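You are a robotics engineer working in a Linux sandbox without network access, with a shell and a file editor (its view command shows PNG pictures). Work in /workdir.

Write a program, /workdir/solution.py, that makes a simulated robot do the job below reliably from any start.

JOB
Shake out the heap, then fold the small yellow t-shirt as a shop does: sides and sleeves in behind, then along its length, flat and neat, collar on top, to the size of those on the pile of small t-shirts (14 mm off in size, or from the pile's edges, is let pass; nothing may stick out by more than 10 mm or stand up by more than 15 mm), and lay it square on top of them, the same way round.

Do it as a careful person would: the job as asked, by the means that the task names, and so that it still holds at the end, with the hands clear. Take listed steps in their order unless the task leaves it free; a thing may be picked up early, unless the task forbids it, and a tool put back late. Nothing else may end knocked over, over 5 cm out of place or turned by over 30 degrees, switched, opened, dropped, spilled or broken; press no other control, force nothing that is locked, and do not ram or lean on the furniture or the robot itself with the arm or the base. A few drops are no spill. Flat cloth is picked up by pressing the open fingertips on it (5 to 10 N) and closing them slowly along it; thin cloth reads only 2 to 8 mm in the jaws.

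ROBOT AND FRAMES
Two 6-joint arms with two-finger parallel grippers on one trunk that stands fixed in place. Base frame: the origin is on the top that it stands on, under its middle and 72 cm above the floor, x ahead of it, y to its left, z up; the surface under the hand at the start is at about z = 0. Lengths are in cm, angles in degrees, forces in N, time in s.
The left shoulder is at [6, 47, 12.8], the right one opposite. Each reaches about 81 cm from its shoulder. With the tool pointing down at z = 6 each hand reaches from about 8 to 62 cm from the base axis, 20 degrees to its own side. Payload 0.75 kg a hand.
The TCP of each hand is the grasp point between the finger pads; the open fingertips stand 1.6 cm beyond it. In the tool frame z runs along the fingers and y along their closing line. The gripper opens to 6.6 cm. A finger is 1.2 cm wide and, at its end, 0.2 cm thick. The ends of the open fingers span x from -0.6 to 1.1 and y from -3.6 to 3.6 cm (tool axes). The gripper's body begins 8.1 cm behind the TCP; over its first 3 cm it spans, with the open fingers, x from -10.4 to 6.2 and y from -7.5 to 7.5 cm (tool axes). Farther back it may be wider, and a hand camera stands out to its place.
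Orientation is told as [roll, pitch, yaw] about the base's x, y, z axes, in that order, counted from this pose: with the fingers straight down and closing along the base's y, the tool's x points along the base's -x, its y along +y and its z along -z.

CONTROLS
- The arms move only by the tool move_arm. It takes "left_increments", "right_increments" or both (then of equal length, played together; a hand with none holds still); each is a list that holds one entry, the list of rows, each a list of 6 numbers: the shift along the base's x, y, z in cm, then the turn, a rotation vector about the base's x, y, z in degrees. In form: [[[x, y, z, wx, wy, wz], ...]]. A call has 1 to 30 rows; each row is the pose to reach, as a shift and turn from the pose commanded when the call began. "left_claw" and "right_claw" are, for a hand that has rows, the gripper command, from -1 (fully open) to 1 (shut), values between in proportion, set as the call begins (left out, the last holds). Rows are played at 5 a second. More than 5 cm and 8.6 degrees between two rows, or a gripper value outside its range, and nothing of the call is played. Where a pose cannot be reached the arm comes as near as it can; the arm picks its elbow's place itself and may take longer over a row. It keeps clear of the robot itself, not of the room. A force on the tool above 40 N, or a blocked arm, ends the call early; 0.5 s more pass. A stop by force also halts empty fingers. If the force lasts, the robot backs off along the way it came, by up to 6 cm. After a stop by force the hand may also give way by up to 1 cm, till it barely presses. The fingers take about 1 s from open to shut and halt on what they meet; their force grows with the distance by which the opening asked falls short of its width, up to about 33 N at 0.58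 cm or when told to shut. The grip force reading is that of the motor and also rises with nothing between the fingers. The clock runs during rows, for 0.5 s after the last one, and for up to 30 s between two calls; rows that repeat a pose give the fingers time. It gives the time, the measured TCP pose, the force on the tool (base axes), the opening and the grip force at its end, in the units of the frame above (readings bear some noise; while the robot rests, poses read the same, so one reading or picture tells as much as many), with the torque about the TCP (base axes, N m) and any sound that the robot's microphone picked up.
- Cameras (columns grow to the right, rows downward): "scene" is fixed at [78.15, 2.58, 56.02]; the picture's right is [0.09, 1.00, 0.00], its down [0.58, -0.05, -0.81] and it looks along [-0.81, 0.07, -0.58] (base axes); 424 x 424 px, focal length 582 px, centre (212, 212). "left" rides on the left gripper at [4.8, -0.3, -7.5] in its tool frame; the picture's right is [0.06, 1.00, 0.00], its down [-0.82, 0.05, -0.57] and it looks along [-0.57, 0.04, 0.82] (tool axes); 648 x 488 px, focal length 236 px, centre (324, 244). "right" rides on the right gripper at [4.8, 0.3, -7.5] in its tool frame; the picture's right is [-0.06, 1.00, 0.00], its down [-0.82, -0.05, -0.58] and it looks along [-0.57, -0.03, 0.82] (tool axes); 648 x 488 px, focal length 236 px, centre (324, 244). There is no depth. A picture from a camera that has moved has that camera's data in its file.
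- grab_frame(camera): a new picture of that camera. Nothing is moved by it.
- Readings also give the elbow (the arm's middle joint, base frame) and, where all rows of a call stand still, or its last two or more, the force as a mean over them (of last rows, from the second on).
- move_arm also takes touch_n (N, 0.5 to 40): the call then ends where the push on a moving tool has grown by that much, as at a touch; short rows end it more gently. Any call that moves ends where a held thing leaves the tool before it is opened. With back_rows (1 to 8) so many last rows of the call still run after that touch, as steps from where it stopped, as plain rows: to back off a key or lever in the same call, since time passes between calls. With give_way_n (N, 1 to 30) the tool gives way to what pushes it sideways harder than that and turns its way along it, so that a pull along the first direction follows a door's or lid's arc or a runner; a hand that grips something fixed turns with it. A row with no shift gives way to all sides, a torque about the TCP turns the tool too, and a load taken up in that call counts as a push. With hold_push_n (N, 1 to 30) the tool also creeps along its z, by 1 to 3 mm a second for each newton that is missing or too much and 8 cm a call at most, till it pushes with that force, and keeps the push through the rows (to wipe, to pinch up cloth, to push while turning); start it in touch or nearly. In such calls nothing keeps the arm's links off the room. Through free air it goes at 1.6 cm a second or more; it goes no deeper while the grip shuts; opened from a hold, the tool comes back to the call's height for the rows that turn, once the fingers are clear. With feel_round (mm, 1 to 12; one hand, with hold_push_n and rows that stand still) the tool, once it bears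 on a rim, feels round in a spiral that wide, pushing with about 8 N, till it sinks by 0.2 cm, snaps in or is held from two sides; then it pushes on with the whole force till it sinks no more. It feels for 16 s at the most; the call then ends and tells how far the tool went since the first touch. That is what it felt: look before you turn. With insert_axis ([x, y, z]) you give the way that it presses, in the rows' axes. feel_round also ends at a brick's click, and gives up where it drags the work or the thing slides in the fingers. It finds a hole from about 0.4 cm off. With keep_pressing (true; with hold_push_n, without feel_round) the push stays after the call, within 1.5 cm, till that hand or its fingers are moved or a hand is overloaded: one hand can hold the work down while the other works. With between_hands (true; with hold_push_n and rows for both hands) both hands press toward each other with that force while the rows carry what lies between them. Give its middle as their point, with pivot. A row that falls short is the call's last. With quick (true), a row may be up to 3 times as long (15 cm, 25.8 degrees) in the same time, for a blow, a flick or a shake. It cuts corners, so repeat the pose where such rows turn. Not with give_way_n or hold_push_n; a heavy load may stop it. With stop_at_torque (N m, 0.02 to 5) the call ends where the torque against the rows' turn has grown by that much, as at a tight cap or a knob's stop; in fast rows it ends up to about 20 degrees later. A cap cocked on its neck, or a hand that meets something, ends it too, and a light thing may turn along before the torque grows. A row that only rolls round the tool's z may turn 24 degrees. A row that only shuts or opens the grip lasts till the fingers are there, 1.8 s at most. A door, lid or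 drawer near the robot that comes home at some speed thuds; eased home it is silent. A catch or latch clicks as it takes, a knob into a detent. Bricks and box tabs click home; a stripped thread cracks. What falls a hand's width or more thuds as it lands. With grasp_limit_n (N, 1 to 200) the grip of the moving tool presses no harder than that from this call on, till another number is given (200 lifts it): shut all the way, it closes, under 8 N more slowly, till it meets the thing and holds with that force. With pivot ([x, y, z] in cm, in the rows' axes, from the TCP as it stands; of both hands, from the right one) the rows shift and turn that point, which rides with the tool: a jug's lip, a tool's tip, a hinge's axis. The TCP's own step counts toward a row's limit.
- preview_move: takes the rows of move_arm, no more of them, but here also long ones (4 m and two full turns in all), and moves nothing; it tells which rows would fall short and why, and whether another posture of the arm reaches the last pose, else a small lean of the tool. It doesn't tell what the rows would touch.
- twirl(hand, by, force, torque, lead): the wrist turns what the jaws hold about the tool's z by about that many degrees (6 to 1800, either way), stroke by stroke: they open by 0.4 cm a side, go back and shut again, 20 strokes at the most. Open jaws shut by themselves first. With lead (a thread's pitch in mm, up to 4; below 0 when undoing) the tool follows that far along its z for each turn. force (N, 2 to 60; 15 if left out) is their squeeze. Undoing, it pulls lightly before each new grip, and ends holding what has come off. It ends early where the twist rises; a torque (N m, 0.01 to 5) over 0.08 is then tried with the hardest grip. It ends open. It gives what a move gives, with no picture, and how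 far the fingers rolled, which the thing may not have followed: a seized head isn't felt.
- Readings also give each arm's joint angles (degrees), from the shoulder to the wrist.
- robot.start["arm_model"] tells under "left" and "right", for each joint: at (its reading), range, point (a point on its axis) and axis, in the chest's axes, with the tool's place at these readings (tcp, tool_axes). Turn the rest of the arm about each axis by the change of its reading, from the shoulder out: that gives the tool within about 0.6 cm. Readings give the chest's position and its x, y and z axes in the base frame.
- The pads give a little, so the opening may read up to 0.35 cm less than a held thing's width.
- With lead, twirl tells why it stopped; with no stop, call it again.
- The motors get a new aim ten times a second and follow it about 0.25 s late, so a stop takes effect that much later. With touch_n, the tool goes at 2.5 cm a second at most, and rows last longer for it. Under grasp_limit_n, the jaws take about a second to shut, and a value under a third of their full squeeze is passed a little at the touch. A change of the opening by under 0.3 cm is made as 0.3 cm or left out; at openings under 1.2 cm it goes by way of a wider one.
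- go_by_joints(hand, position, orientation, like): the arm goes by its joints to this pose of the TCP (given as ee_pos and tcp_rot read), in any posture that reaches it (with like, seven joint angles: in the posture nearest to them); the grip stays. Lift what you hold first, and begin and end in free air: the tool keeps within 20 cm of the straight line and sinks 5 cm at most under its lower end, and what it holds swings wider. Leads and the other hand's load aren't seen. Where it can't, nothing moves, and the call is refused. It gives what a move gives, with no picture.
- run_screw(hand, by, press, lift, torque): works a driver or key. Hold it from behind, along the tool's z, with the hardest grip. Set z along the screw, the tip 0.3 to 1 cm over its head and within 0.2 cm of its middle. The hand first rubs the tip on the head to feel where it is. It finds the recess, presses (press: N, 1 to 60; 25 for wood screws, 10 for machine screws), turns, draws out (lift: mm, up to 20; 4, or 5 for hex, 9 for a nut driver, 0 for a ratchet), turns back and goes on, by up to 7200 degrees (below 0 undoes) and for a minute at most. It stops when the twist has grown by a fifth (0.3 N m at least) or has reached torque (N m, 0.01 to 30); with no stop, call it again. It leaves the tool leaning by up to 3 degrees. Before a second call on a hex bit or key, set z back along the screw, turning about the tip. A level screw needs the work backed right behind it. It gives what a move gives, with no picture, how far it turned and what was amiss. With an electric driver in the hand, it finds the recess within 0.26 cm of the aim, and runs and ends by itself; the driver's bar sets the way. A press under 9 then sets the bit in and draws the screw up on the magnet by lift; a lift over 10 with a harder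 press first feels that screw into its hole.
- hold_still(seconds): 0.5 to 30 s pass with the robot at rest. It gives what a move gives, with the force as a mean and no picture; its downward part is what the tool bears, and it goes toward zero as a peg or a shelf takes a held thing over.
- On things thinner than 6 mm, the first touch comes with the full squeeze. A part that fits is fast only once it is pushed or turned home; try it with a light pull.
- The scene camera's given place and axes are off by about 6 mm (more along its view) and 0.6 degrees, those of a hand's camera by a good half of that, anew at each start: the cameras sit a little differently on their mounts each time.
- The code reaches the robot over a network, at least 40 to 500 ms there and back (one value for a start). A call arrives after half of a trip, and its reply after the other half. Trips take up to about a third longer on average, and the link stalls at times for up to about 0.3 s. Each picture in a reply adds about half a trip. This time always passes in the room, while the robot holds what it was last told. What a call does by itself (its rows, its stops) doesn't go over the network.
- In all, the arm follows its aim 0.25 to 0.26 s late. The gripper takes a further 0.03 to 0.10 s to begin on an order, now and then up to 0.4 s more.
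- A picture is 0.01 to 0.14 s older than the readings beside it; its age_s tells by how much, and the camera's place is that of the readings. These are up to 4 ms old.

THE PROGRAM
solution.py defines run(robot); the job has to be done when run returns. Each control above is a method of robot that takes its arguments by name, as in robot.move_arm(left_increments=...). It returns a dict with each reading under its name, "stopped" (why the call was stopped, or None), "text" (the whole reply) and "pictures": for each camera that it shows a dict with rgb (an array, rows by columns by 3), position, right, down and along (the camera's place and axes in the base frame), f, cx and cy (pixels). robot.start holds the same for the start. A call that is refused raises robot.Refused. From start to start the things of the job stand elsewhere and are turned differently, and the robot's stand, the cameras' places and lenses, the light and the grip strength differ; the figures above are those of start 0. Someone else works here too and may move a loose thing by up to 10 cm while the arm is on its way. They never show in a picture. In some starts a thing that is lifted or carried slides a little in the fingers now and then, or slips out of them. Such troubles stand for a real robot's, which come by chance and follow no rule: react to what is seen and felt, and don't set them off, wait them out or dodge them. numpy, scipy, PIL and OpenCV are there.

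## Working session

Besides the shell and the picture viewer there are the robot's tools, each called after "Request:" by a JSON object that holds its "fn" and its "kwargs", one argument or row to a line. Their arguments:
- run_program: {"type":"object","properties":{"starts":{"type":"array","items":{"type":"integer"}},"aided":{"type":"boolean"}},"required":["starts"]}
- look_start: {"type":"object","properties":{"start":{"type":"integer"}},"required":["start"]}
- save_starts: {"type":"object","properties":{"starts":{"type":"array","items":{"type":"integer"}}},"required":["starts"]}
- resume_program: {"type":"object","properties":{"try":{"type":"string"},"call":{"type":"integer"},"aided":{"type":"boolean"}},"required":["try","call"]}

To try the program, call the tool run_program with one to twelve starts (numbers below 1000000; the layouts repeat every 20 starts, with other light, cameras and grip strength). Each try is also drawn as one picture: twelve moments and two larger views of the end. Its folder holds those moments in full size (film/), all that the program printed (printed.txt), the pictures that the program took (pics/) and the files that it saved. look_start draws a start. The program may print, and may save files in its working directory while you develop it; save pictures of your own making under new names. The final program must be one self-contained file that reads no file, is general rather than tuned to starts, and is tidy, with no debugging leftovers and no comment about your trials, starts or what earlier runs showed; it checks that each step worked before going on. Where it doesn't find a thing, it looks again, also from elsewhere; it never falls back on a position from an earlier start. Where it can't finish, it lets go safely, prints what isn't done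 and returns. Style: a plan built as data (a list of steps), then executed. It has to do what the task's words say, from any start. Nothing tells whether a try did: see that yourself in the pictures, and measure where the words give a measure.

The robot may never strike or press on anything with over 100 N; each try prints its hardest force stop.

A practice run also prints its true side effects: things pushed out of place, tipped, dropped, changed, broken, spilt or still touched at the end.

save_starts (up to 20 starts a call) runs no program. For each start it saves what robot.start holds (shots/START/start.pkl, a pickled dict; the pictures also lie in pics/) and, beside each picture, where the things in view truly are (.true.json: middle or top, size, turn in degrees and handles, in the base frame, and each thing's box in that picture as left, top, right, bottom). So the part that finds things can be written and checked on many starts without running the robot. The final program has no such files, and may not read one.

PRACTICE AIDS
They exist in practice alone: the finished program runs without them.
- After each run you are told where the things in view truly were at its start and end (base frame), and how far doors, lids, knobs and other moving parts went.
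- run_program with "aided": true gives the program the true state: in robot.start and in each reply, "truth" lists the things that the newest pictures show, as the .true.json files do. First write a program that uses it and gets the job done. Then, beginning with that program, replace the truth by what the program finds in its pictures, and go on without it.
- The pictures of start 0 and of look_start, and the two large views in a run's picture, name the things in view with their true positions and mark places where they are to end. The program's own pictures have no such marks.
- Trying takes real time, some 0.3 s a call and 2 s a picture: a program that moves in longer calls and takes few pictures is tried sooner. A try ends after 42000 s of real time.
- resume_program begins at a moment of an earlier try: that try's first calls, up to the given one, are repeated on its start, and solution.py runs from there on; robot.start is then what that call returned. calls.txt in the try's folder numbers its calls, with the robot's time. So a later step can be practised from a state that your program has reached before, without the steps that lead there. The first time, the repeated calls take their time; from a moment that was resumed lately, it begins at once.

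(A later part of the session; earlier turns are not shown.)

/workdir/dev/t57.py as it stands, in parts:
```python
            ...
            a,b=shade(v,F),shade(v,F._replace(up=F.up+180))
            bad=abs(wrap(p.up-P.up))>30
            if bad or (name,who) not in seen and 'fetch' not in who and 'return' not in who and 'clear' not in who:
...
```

View /workdir/view/a.jpg

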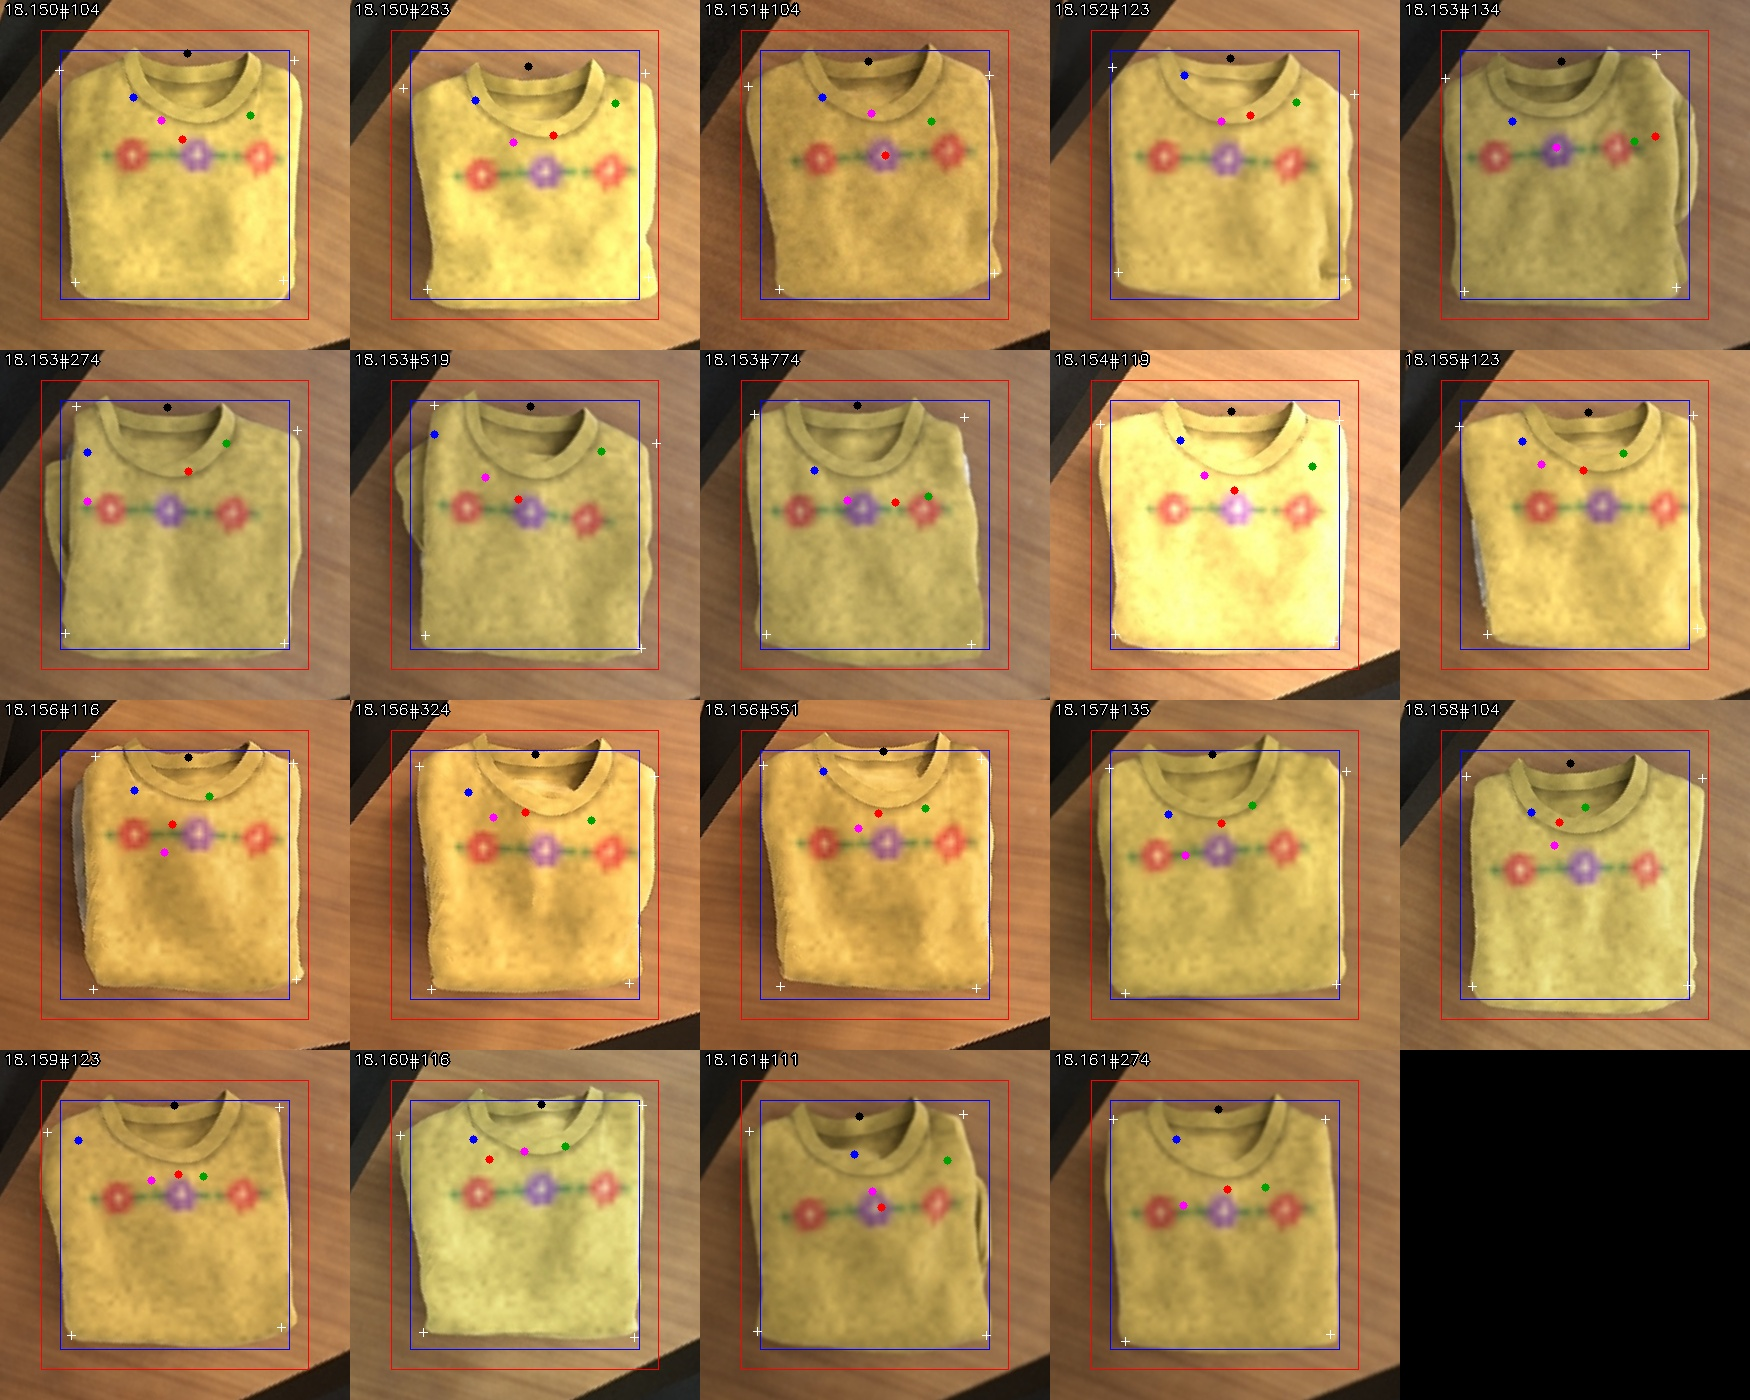

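```bash
cd /workdir/dev && sed -i 's/bad=abs(wrap(p.up-P.up))>30/bad=bool(abs(wrap(p.up-P.up))>30)/' t57.py && OMP_NUM_THREADS=1 python3 t57.py | awk '{printf "%s %s %s %s %s %s %s %s %s\n",$1,$2,$4,$5,$6,$7,$8,$9,$10}' | column -c 200
```

```text
bash: column: command not found
```

```bash
cd /workdir/dev && OMP_NUM_THREADS=1 python3 t57.py | awk '{printf "%s %s %s %s %s %s %s %s %s | ",$1,$2,$4,$5,$6,$7,$8,$9,$10; if(NR%3==0) print ""}'
```

```text
18.150 2 right [[0.03999999910593033, 0.7799999713897705], [-0.05000000074505806, 0.9900000095367432]]   | 18.150 2 left [[0.15000000596046448, 1.0], [-0.07000000029802322, 1.0]]   | 18.150 2 right [[0.10000000149011612, 0.9900000095367432], [-0.019999999552965164, 1.0]]   | 
18.150 14 right [[0.10000000149011612, 0.9900000095367432], [-0.03999999910593033, 0.9900000095367432]]   | 18.151 2 right [[0.09000000357627869, 0.8700000047683716], [-0.019999999552965164, 0.9900000095367432]]   | 18.151 2 left [[0.07999999821186066, 0.9900000095367432], [-0.029999999329447746, 1.0]]   | 
18.151 2 right [[0.14000000059604645, 1.0], [-0.019999999552965164, 1.0]]   | 18.151 14 right [[0.12999999523162842, 1.0], [-0.029999999329447746, 0.9900000095367432]]   | 18.152 2 right [[0.07000000029802322, 1.0], [-0.009999999776482582, 1.0]]   | 
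18.152 2 right [[0.10000000149011612, 1.0], [-0.019999999552965164, 1.0]]   | 18.152 14 right [[0.10000000149011612, 1.0], [-0.029999999329447746, 1.0]]   | 18.153 2 right [[0.05999999865889549, 0.9300000071525574], [-0.019999999552965164, 1.0]]   | 
18.153 14 right [[0.10000000149011612, 1.0], [-0.029999999329447746, 1.0]]   | 18.154 2 right [[-0.0, 0.9599999785423279], [-0.0, 0.9900000095367432]]   | 18.154 14 right [[0.0, 1.0], [0.0, 0.9900000095367432]]   | 
18.154 83 right [[0.0, 1.0], [0.0, 0.9900000095367432]] BAD  | 18.155 2 right [[0.07000000029802322, 1.0], [-0.019999999552965164, 0.9900000095367432]]   | 18.155 2 left [[1.3799999952316284, 0.38999998569488525], [-0.009999999776482582, 1.0]]   | 
18.155 14 right [[0.09000000357627869, 1.0], [-0.029999999329447746, 0.9900000095367432]]   | 18.156 2 right [[0.10000000149011612, 1.0], [-0.009999999776482582, 0.9900000095367432]]   | 18.156 2 right [[0.11999999731779099, 1.0], [-0.009999999776482582, 0.9900000095367432]]   | 
18.156 14 right [[0.12999999523162842, 1.0], [-0.019999999552965164, 0.9900000095367432]]   | 18.157 2 left [[0.05999999865889549, 0.9800000190734863], [-0.009999999776482582, 1.0]]   | 18.157 2 right [[0.11999999731779099, 1.0], [-0.009999999776482582, 1.0]]   | 
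18.157 14 right [[0.10999999940395355, 1.0], [-0.019999999552965164, 1.0]]   | 18.158 2 right [[-0.03999999910593033, 0.8399999737739563], [-0.05000000074505806, 0.9700000286102295]]   | 18.158 2 left [[0.09000000357627869, 1.0], [-0.05000000074505806, 1.0]]   | 
18.158 2 right [[0.10000000149011612, 1.0], [-0.05000000074505806, 0.9800000190734863]]   | 18.158 14 right [[0.09000000357627869, 1.0], [-0.05999999865889549, 0.9700000286102295]]   | 18.159 2 right [[0.10999999940395355, 1.0], [-0.019999999552965164, 0.9900000095367432]]   | 
18.159 2 left [[0.07000000029802322, 1.0], [-0.029999999329447746, 1.0]]   | 18.159 2 right [[0.14000000059604645, 1.0], [-0.03999999910593033, 0.9399999976158142]]   | 18.159 14 right [[0.12999999523162842, 1.0], [-0.009999999776482582, 0.9900000095367432]]   | 
18.160 2 right [[0.10999999940395355, 0.9900000095367432], [-0.009999999776482582, 0.8500000238418579]]   | 18.160 2 left [[0.019999999552965164, 0.9900000095367432], [-0.009999999776482582, 1.0]]   | 18.160 2 right [[0.11999999731779099, 0.9900000095367432], [-0.019999999552965164, 0.9900000095367432]]   | 
18.160 2 left [[0.029999999329447746, 0.9900000095367432], [-0.0, 1.0]]   | 18.160 14 right [[0.10000000149011612, 0.9900000095367432], [-0.009999999776482582, 0.9900000095367432]]   | 18.161 2 right [[0.10999999940395355, 1.0], [-0.019999999552965164, 0.9900000095367432]]   | 
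18.161 14 right [[0.11999999731779099, 1.0], [-0.019999999552965164, 1.0]]   | 
```

View /workdir/view/a.jpg

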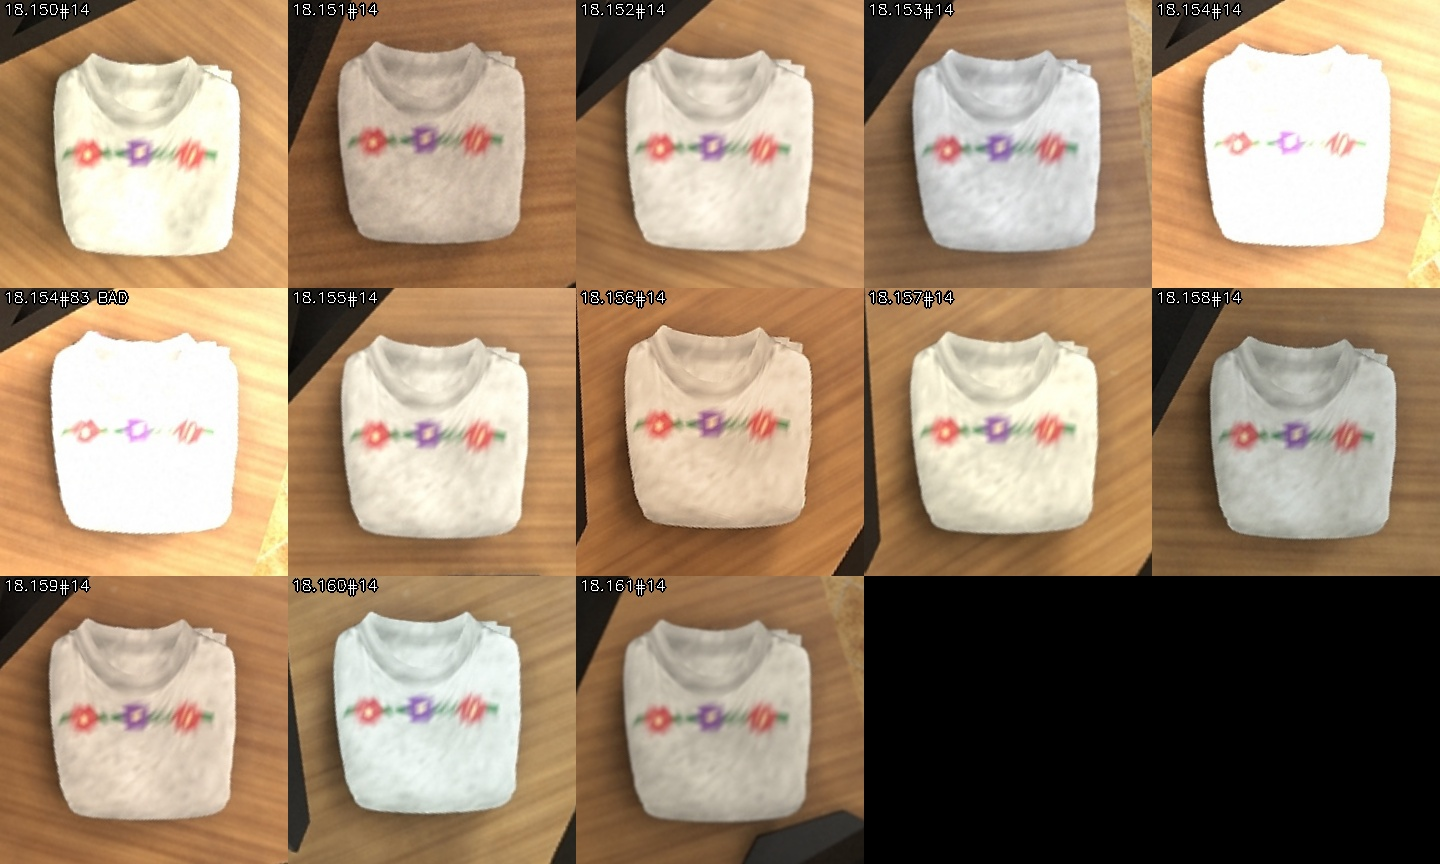

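```bash
cd /workdir && wc -l src/*.py && cat src/a_base.py src/b_see.py src/c_move.py
```

```text
  157 src/a_base.py
  198 src/b_see.py
  100 src/c_move.py
  201 src/d_cloth.py
   97 src/e_find.py
  251 src/f_hands.py
   76 src/g_push.py
  146 src/h_routes.py
  406 src/i_job.py
 1632 total
import contextlib
import itertools
from typing import NamedTuple

import cv2
import numpy as np
from scipy.ndimage import (binary_fill_holes, distance_transform_edt, gaussian_filter1d, map_coordinates,
                           maximum_filter1d, minimum_filter1d)
from scipy.optimize import least_squares
from scipy.spatial import cKDTree
from scipy.spatial.transform import Rotation

# ---------------------------------------------------------------- geometry

HANDS = ("left", "right")
SIDE = {"left": 1, "right": -1}
OTHER = {"left": "right", "right": "left"}
SHOULDER = {hand: np.array([6.0, 47.0 * SIDE[hand], 12.8]) for hand in HANDS}
UPPER_ARM, FOREARM, WRIST_TO_TIP, TCP_TO_TIP = 30.6, 30.0, 21.6, 1.6
FULL_GAP = 6.6
UP = np.array([0.0, 0.0, 1.0])


def norm(v):
    return np.sqrt(np.square(v).sum(-1))


def unit(v):
    return np.asarray(v, float) / np.maximum(norm(v), 1e-9)[..., None]


def dot(a, b):
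    return (a * b).sum(-1)


def cross(a, b):
    return a[..., [1, 2, 0]] * b[..., [2, 0, 1]] - a[..., [2, 0, 1]] * b[..., [1, 2, 0]]


def at(point, z=0.0):
    """The point at height z over or under the given one."""
    return np.array([point[0], point[1], z], float)


def heading(degrees):
    return np.array([np.cos(np.radians(degrees)), np.sin(np.radians(degrees)), 0.0])


def azimuth(v):
    return np.degrees(np.arctan2(v[1], v[0]))


def wrap(degrees):
    return (degrees + 180) % 360 - 180


def turn(vector):
    """Rotation matrix of a rotation vector in degrees."""
    return cv2.Rodrigues(np.radians(np.asarray(vector, float)))[0]


def turn_between(a, b):
    return Rotation.from_matrix(b @ a.T).as_rotvec(degrees=True)


def attitude(yaw, lean=0.0, toward=None):
    """The fingers turned by yaw, their tips leaning toward an azimuth (the yaw, if none is given)."""
    return turn(lean * heading((yaw if toward is None else toward) - 90)) @ turn(yaw * UP)


class Pose(NamedTuple):
    """The point between the fingertips, and the hand's turn from pointing straight down."""
    tip: np.ndarray
    rot: np.ndarray

    @property
    def tcp(self):
        return self.tip + TCP_TO_TIP * self.rot[:, 2]

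    def shifted(self, by):
        return Pose(self.tip + by, self.rot)

    def toward(self, other, part):
        return Pose(self.tip + part * (other.tip - self.tip),
                    turn(part * turn_between(self.rot, other.rot)) @ self.rot)


def outward(hand, point):
    """Azimuth of a point as seen from the hand's shoulder."""
    return azimuth(at(point) - SHOULDER[hand])


def joint_lines(hand, pose):
    """A point on each of the six joint axes and its direction, from the shoulder out. Takes many poses at once."""
    shoulder, along = SHOULDER[hand], -pose.rot[..., 2]
    wrist = pose.tip - WRIST_TO_TIP * along
    reach, span = unit(wrist - shoulder), np.clip(norm(wrist - shoulder), 5, UPPER_ARM + FOREARM - 0.01)[..., None]
    across = unit(cross(UP, reach))
    ahead = (UPPER_ARM ** 2 + span ** 2 - FOREARM ** 2) / (2 * span)
    elbow = shoulder + ahead * reach + np.sqrt(UPPER_ARM ** 2 - ahead ** 2) * cross(reach, across)
    forearm = unit(wrist - elbow)
    hinge = unit(cross(forearm, along))
    return [(shoulder, UP), (shoulder, across), (elbow, across), (wrist, forearm), (wrist, hinge), (wrist, along)]


def bends(hand, pose):
    """The angles of the shoulder's lifting joint and of the elbow."""
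    _, (shoulder, across), (elbow, _), (_, forearm) = joint_lines(hand, pose)[:4]
    pitches = [np.degrees(np.arctan2(cross(UP, link) @ across, link[2])) for link in (elbow - shoulder, forearm)]
    return np.diff(pitches, prepend=0)


def displaced(lines, offsets, point, rot):
    """Where a frame on the hand gets to when each joint is turned by its offset."""
    for (origin, axis), offset in zip(lines[::-1], offsets[::-1]):
        step = turn(axis * offset)
        point, rot = origin + step @ (point - origin), step @ rot
    return point, rot


# Balls (x, y, z, radius) round the fingers, their rail, the camera, the motor and the wrist, from the fingertips.
HAND_BALLS = np.array([[0, 0, 1.5, 1.5], [0, -2, 6.5, 2.6], [0, 2, 6.5, 2.6], [0, -5, 11.2, 3.4], [0, 5, 11.2, 3.4],
                       [-3, 0, 12, 4], [7, 0, 13, 4.6], [0, 0, 17, 4], [0, 0, 21.6, 4.5]])
FOREARM_BALLS = np.linspace(0.2, 1, 5)[:, None]
RADII = np.r_[HAND_BALLS[:, 3], np.full(len(FOREARM_BALLS), 4.0)]


def arm_balls(hand, pose):
    """The middles of balls that cover the hand and the forearm."""
    (elbow, _), (wrist, _) = joint_lines(hand, pose)[2:4]
    return np.concatenate([pose.tip + HAND_BALLS[:, :3] @ pose.rot.swapaxes(-1, -2),
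                           wrist[..., None, :] + FOREARM_BALLS * (elbow - wrist)[..., None, :]], -2)


def room_between(poses):
    a, b = (arm_balls(hand, poses[hand]) for hand in HANDS)
    return (norm(a[..., None, :] - b[..., None, :, :]) - RADII[:, None] - RADII).min((-1, -2))


def wrist_roll(hand, pose):
    hinge = joint_lines(hand, pose)[4][1]
    return np.degrees(np.arctan2(dot(hinge, pose.rot[..., 0]), dot(hinge, pose.rot[..., 1])))


def in_reach(hand, pose, spare=1.0):
    """Whether the arm gets there with its wrist bent and clear of the table, the post, the wall and itself."""
    _, (shoulder, across), (elbow, _), (wrist, forearm), (_, hinge), (_, along) = joint_lines(hand, pose)
    bend = np.degrees(np.arccos(np.clip(dot(forearm, along), -1, 1)))
    balls, body = arm_balls(hand, pose), slice(3, len(HAND_BALLS))
    own_arm = [at(shoulder, 4)] + [shoulder + part * (elbow - shoulder)[..., None, :] for part in np.arange(0, 1, 0.2)]
    margins = [norm(wrist - shoulder) - 14, 59.8 - norm(wrist - shoulder), (elbow[..., 2] - 24) / 1.5,
               (bend - 12) / 6, (121 - bend) / 4, (dot(hinge, across) + 0.5) / 0.3,
               (dot(hinge, pose.rot[..., 1]) + 0.98) / 0.05, SHOULDER["left"][1] + 2.5 - elbow[..., 1],
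               (balls[..., body, 2] - RADII[body]).min(-1),
               (norm(balls[..., :2]) - RADII - np.where(balls[..., 2] < 10, 4.0, 2.5)).min(-1),
               *((norm(balls[..., body, :] - spot) - RADII[body]).min(-1) - 5 for spot in own_arm)]
    return np.min(margins, 0) > spare
# ---------------------------------------------------------------- cameras

CELL = 0.25
MAP_ORIGIN = np.array([-4.0, -68.0])
MAP = np.stack(np.meshgrid(np.arange(MAP_ORIGIN[0], 74, CELL), np.arange(MAP_ORIGIN[1], 50, CELL), [0.0],
                           indexing="ij"), -1)[:, :, 0]
# How far each camera's data may be off: six joint offsets, then the mount's shift and turn.
SPREAD = {"left": np.array([1.2, 0.5, 0.5, 3, 3, 3, 0.25, 0.25, 0.25, 0.3, 0.3, 0.3]),
          "right": np.array([1.2, 0.5, 0.5, 3, 3, 3, 0.25, 0.25, 0.25, 0.3, 0.3, 0.3]),
          "scene": np.array([0.5, 0.5, 0.8, 0.5, 0.5, 0.5])}

# Corners round one finger, from its tip.
FINGER = np.array([[-0.6, 0, 0], [0.6, 0, 0], [-0.6, 0.3, 0], [-1.6, 0, 7], [1.4, 0, 7], [-1.9, 4.5, 6], [1.4, 4.5, 6],
                   [-2, 5, 9], [3, 0, 9]])


def blur(image, sigma):
    return cv2.GaussianBlur(np.asarray(image, np.float32), (0, 0), sigma)


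def disc(radius):
    return cv2.getStructuringElement(cv2.MORPH_ELLIPSE, (2 * radius + 1, 2 * radius + 1))


def grown(mask, radius):
    return cv2.dilate(mask.astype(np.uint8), disc(radius)) > 0


def shrunk(mask, radius):
    return cv2.erode(mask.astype(np.uint8), disc(radius)) > 0


def largest(mask):
    count, labels, stats, _ = cv2.connectedComponentsWithStats(mask.astype(np.uint8))
    return labels == 1 + stats[1:, cv2.CC_STAT_AREA].argmax() if count > 1 else mask


class View:
    """One picture, its camera's place, and what each pixel shows by its colour."""

    def __init__(self, camera, picture, reading=None, gap=FULL_GAP, table_colour=None):
        self.camera, self.rgb, self.focal, self.reading, self.gap = camera, picture["rgb"], picture["f"], reading, gap
        self.centre = np.array([picture["cx"], picture["cy"]]) - 0.5
        axes = np.array([picture["right"], picture["down"], picture["along"]]).T
        self.told = np.array(picture["position"], float), Rotation.from_matrix(axes).as_matrix()
        self.place, self.axes = self.told
        self.lines = joint_lines(camera, reading) if camera in HANDS else []
        self.light = np.log(self.rgb.sum(2, dtype=np.float32) + 30)
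        self._sort_colours(table_colour)

    def _sort_colours(self, known):
        """Colours are judged against the table's, which takes out the camera's cast and exposure."""
        smooth = blur(self.rgb, 0.8) + 3
        red, green, blue = np.log(smooth).transpose(2, 0, 1)
        warm, gold, level = red - green, green - blue, smooth.sum(2)
        rows, columns = np.indices(level.shape)
        rays = self.rays(np.stack([columns, rows], -1))
        spots = self.place + rays * (self.place[2] / np.maximum(-rays[..., 2:], 1e-3))
        table = (abs(spots[..., 0] - 35) < 30) & (abs(spots[..., 1] + 5) < 50) & (warm + gold > 0.25) & (level > 130)
        if known:
            table &= (abs(warm - known[0]) < 0.12) & (abs(gold - known[1] - 1.5 * (warm - known[0])) < 0.1)
        if table.sum() < 2000:
            self.table_colour = known or [np.median(a) for a in (warm, gold, level)]
        else:
            self.table_colour = [np.median(a[table]) for a in (warm, gold, level)]
        warm0, gold0, level0 = self.table_colour
        self.tint = (gold - gold0) - 1.5 * (warm - warm0)
        self.pale = (gold0 + warm0) - (gold + warm)
        self.level = level / level0
        self.yellow = (self.tint > 0.23) & (self.pale < 0.35) & (self.level > 0.2)
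        self.white = (self.pale > 0.4) & (self.level > 0.7)
        self.petal = (self.tint < -0.25) & (self.level > 0.3)
        self.wood = shrunk((abs(self.tint) < 0.2) & (abs(self.pale) < 0.4) & (self.level > 0.35), 2)

    def correct(self, error):
        (place, axes), self.error = self.told, error
        self.place, self.axes = displaced(self.lines, error[:-6], place + axes @ error[-6:-3], axes @ turn(error[-3:]))

    def open_pixels(self):
        """The pixels that the camera's own fingers leave free."""
        fingers = np.zeros(self.light.shape, np.uint8)
        if self.reading:
            tip, rot = displaced(self.lines, self.error[:-6], *self.reading)
            for side in (1, -1):
                corners = tip + ((FINGER + [0, self.gap / 2, 0]) * [1, side, 1]) @ rot.T
                cv2.fillConvexPoly(fingers, cv2.convexHull(self.pixels(corners).astype(np.int32)), 1)
        return ~grown(fingers, 9)

    def rays(self, pixels):
        flat = (pixels - self.centre) / self.focal
        return np.concatenate([flat, np.ones_like(flat[..., :1])], -1) @ self.axes.T

    def spots(self, pixels, z=0.0):
        rays = self.rays(pixels)
        return self.place + rays * ((z - self.place[2]) / rays[..., 2:])

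    def pixels(self, points):
        local = (points - self.place) @ self.axes
        return self.centre + self.focal * local[..., :2] / np.maximum(local[..., 2:], 1e-2)

    def sample(self, image, points):
        """The values that an image of this view has at a grid of points; zero outside of the view."""
        where = np.clip(self.pixels(points), -9, 9999).astype(np.float32)
        return cv2.remap(np.asarray(image, np.float32), where, None, cv2.INTER_LINEAR)


def feature_matches(views):
    """Pairs of pixels that show the same spot of the room, for the pairs of views of one hand."""
    sift = cv2.SIFT_create(2000, contrastThreshold=0.01)
    found = [sift.detectAndCompute(cv2.cvtColor(view.rgb, cv2.COLOR_RGB2GRAY), None) for view in views]
    matches = []
    for (a, (keys_a, marks_a)), (b, (keys_b, marks_b)) in itertools.combinations(zip(views, found), 2):
        if a.camera != b.camera or min(len(keys_a), len(keys_b)) < 25:
            continue
        pairs = np.array([keys_a[best.queryIdx].pt + keys_b[best.trainIdx].pt
                          for best, second in cv2.BFMatcher().knnMatch(marks_a, marks_b, k=2)
                          if best.distance < 0.75 * second.distance]).reshape(-1, 4) - 0.25
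        pairs = pairs[norm(pairs[:, :2] - pairs[:, 2:]) > 3]
        if len(pairs) < 25:
            continue
        _, agree = cv2.findEssentialMat((pairs[:, :2] - a.centre) / a.focal, (pairs[:, 2:] - b.centre) / b.focal,
                                        np.eye(3), cv2.RANSAC, 0.999, 1 / a.focal)
        if agree is not None and np.count_nonzero(agree) >= 22:
            pairs = pairs[agree.ravel() > 0]
            matches.append((a, b, pairs[::1 + len(pairs) // 150]))
    return matches


def grain_map(view):
    """The table's grain as seen from straight above, and where the view shows it."""
    shown = (view.sample(view.wood, MAP) > 0.5) & (norm(MAP - at(view.place)) < 1.7 * view.place[2])
    light = view.sample(blur(view.light, 0.8), MAP) * shown
    fine, coarse = (blur(light, sigma) / (blur(shown, sigma) + 1e-4) for sigma in (0.7, 2.5))
    shown = shrunk(shown, 3)
    return np.clip(fine - coarse, -0.05, 0.05) * shown, shown


def grain_matches(views, search, half=14):
    """Pairs of pixels that show the same spot of the table, each with a weight for either direction."""
    matches = []
    grains = [grain_map(view) for view in views]
    wide = half + search
    for (a, (grain_a, shown_a)), (b, (grain_b, shown_b)) in itertools.combinations(zip(views, grains), 2):
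        shared = cv2.blur(np.float32(shown_a & shown_b), (2 * half + 1, 2 * half + 1))
        rows = []
        for i, j in wide + 18 * np.argwhere(shared[wide:-wide:18, wide:-wide:18] > 0.97):
            score = cv2.matchTemplate(grain_b[i - wide:i + wide + 1, j - wide:j + wide + 1],
                                      grain_a[i - half:i + half + 1, j - half:j + half + 1], cv2.TM_CCOEFF_NORMED)
            u, v = np.unravel_index(score.argmax(), score.shape)
            if score[u, v] < 0.55 or min(u, v) == 0 or max(u, v) == 2 * search:
                continue
            peak = score[u - 1:u + 2, v - 1:v + 2].astype(float)
            slope = np.array([peak[2, 1] - peak[0, 1], peak[1, 2] - peak[1, 0]]) / 2
            skew = (peak[0, 2] + peak[2, 0] - peak[2, 2] - peak[0, 0]) / 4
            curve = np.array([[2 * peak[1, 1] - peak[2, 1] - peak[0, 1], skew],
                              [skew, 2 * peak[1, 1] - peak[1, 2] - peak[1, 0]]])
            sharpness, directions = np.linalg.eigh(curve)
            if sharpness[0] > 1e-6:
                shift = np.clip(np.linalg.solve(curve, slope), -1, 1) + [u - search, v - search]
                weight = (directions * np.sqrt(sharpness / sharpness[1]) * [0.5, 1]).T
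                rows.append(np.r_[a.pixels(MAP[i, j]), b.pixels(MAP[i, j] + at(shift * CELL)), weight.ravel()])
        if len(rows) > 3:
            matches.append((a, b, np.array(rows)))
    return matches


def fit_camera_errors(views):
    """The errors that make all views agree, and for each hand how many spots of the table bear them out."""
    def errors(scaled):
        return {name: part * SPREAD[name] for name, part in zip(SPREAD, np.split(scaled, [12, 24]))}

    def off_line(a, b, pairs):
        rays_a, rays_b, base = a.rays(pairs[:, :2]), b.rays(pairs[:, 2:]), b.place - a.place
        plane_a, plane_b = np.cross(base, rays_a), np.cross(base, rays_b)
        scale = np.hypot(norm(plane_b @ a.axes[:, :2]), norm(plane_a @ b.axes[:, :2]))
        return a.focal * (rays_a * plane_b).sum(1) / scale

    def off_spot(a, b, rows):
        apart = (a.spots(rows[:, :2]) - b.spots(rows[:, 2:4]))[:, :2]
        return np.einsum("nij,nj->ni", rows[:, 4:].reshape(-1, 2, 2), apart) / 0.1

    def misfit(scaled):
        for view in views:
            view.correct(errors(scaled)[view.camera])
        off = np.concatenate([[0.0]] + [off_line(*m) for m in features] + [off_spot(*m).ravel() for m in grain])
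        return np.r_[off / (1 + off ** 2) ** 0.4, 1.5 * scaled]

    features, grain, scaled = feature_matches(views), [], np.zeros(30)
    for search in (0, 12, 6):
        if search:
            grain = grain_matches(views, search)
        scaled = least_squares(misfit, scaled, max_nfev=30, ftol=1e-4).x
        misfit(scaled)
    support = {hand: sum(int((norm(off_spot(*m)) < 1).sum()) for m in grain if hand in (m[0].camera, m[1].camera))
               for hand in HANDS}
    return errors(scaled), support


# ---------------------------------------------------------------- arms

SAG = 1.1  # A hand that has borne on something hangs lower by this much once it is free.
FRICTION = np.array([0.7, 0.4])  # Degrees by which the shoulder and the elbow stay behind their command.
MOST_ROWS, LONGEST_ROW = 30, np.array([4.95, 8.5])


class Setback(Exception):
    """A step did not work out."""


class Spoilt(Setback):
    """The shirt does not lie as it should and has to be shaken out again."""


def spaced(stations, step, turn_step):
    """The stations ({hand: pose}) with as many put in between as it takes to keep to these steps."""
    rows = stations[:1]
    for station in stations[1:]:
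        legs = {hand: (pose, station.get(hand, pose)) for hand, pose in rows[-1].items()}
        count = max(max(norm(b.tcp - a.tcp) / step, norm(turn_between(a.rot, b.rot)) / turn_step) for a, b in legs.values())
        rows += [{hand: a.toward(b, part) for hand, (a, b) in legs.items()} for part in np.linspace(0, 1, int(count) + 2)[1:]]
    return rows


class Arms:
    """Moves the fingertips to true poses, making up for friction and for the errors that the cameras have shown."""

    def __init__(self, robot):
        self.robot, self.state = robot, robot.start
        self.errors = {name: 0 * spread for name, spread in SPREAD.items()}
        self.command = {hand: self.reading(hand) for hand in HANDS}
        self.aim = dict(self.command)
        self.leads = dict.fromkeys(HANDS, 0 * FRICTION)
        self.table_colours = {}

    def reading(self, hand):
        rot = Rotation.from_euler("xyz", self.state[hand + "_tcp_rot"], degrees=True).as_matrix()
        return Pose(np.array(self.state[hand + "_ee_pos"]) - TCP_TO_TIP * rot[:, 2], rot)

    def pose(self, hand):
        reading = self.reading(hand)
        return Pose(*displaced(joint_lines(hand, reading), self.errors[hand][:6], *reading))

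    def gap(self, hand):
        return self.state[hand + "_finger_gap"]

    def look(self, camera, picture=None):
        picture = picture or self.robot.grab_frame(camera=camera)["pictures"][camera]
        hand = (self.reading(camera), self.gap(camera)) if camera in HANDS else ()
        view = View(camera, picture, *hand, table_colour=self.table_colours.get(camera))
        self.table_colours.setdefault(camera, view.table_colour)
        view.correct(self.errors[camera])
        return view

    def led(self, hand, pose, offsets=0):
        return Pose(*displaced(joint_lines(hand, pose), np.r_[0, self.leads[hand], 0, 0, 0] - offsets, *pose))

    def steer(self, hand, pose):
        """The command that brings the hand on from its last aim to this pose."""
        change = bends(hand, pose) - bends(hand, self.aim[hand])
        self.leads[hand] = np.clip(self.leads[hand] + 2.5 * change, -FRICTION, FRICTION)
        self.aim[hand], self.command[hand] = pose, self.led(hand, pose, self.errors[hand][:6])
        return self.command[hand]

    def play(self, paths, gaps=None, **options):
        """Plays one pose a row for each hand; gaps are the finger openings to set at the start."""
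        rows = {hand: [self.command[hand]] + [self.steer(hand, pose) for pose in path] for hand, path in paths.items()}
        rows = spaced([dict(zip(rows, row)) for row in zip(*rows.values())], *LONGEST_ROW * (3 if "quick" in options else 1))
        for first in range(0, len(rows) - 1, MOST_ROWS):
            start, *played = rows[first:first + MOST_ROWS + 1]
            call = {hand + "_claw": float(1 - 2 * gap / FULL_GAP) for hand, gap in (gaps or {}).items() if hand in paths}
            for hand, pose in start.items():
                call[hand + "_increments"] = [[np.r_[row[hand].tcp - pose.tcp, turn_between(pose.rot, row[hand].rot)].tolist()
                                               for row in played]]
            self.state = self.robot.move_arm(**call, **options)
            arrived = not self.state["stopped"] and all(norm(self.reading(hand).tip - pose.tip) < 5
                                                        for hand, pose in played[-1].items())
            if self.state["stopped"] or "hold_push_n" in options:
                self.leads.update(dict.fromkeys(paths, 0 * FRICTION))
                self.take_stock(*paths, sag=SAG)
            elif not arrived or "out of reach" in self.state["text"]:
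                self.take_stock(*paths)
            if not arrived:
                return False
        return True

    def take_stock(self, *hands, sag=0.0):
        """Counts the next move from where these hands have got to, which makes up for their trailing."""
        for hand in hands:
            self.command[hand] = self.led(hand, self.reading(hand)).shifted(-sag * UP)
            self.aim[hand] = self.pose(hand).shifted(-sag * UP)

    def move(self, *stations, gaps=None, step=4.0, rest=0):
        """Goes through stations ({hand: pose}) on straight lines, by step cm a row at the most."""
        options = {"quick": True} if step > LONGEST_ROW[0] else {}
        start = {hand: self.aim[hand] for station in stations for hand in station}
        rows = spaced([start, *stations], step, 20 if options else 7)
        return self.play({hand: [row[hand] for row in rows[1:] + rows[-1:] * rest] for hand in start}, gaps, **options)
```

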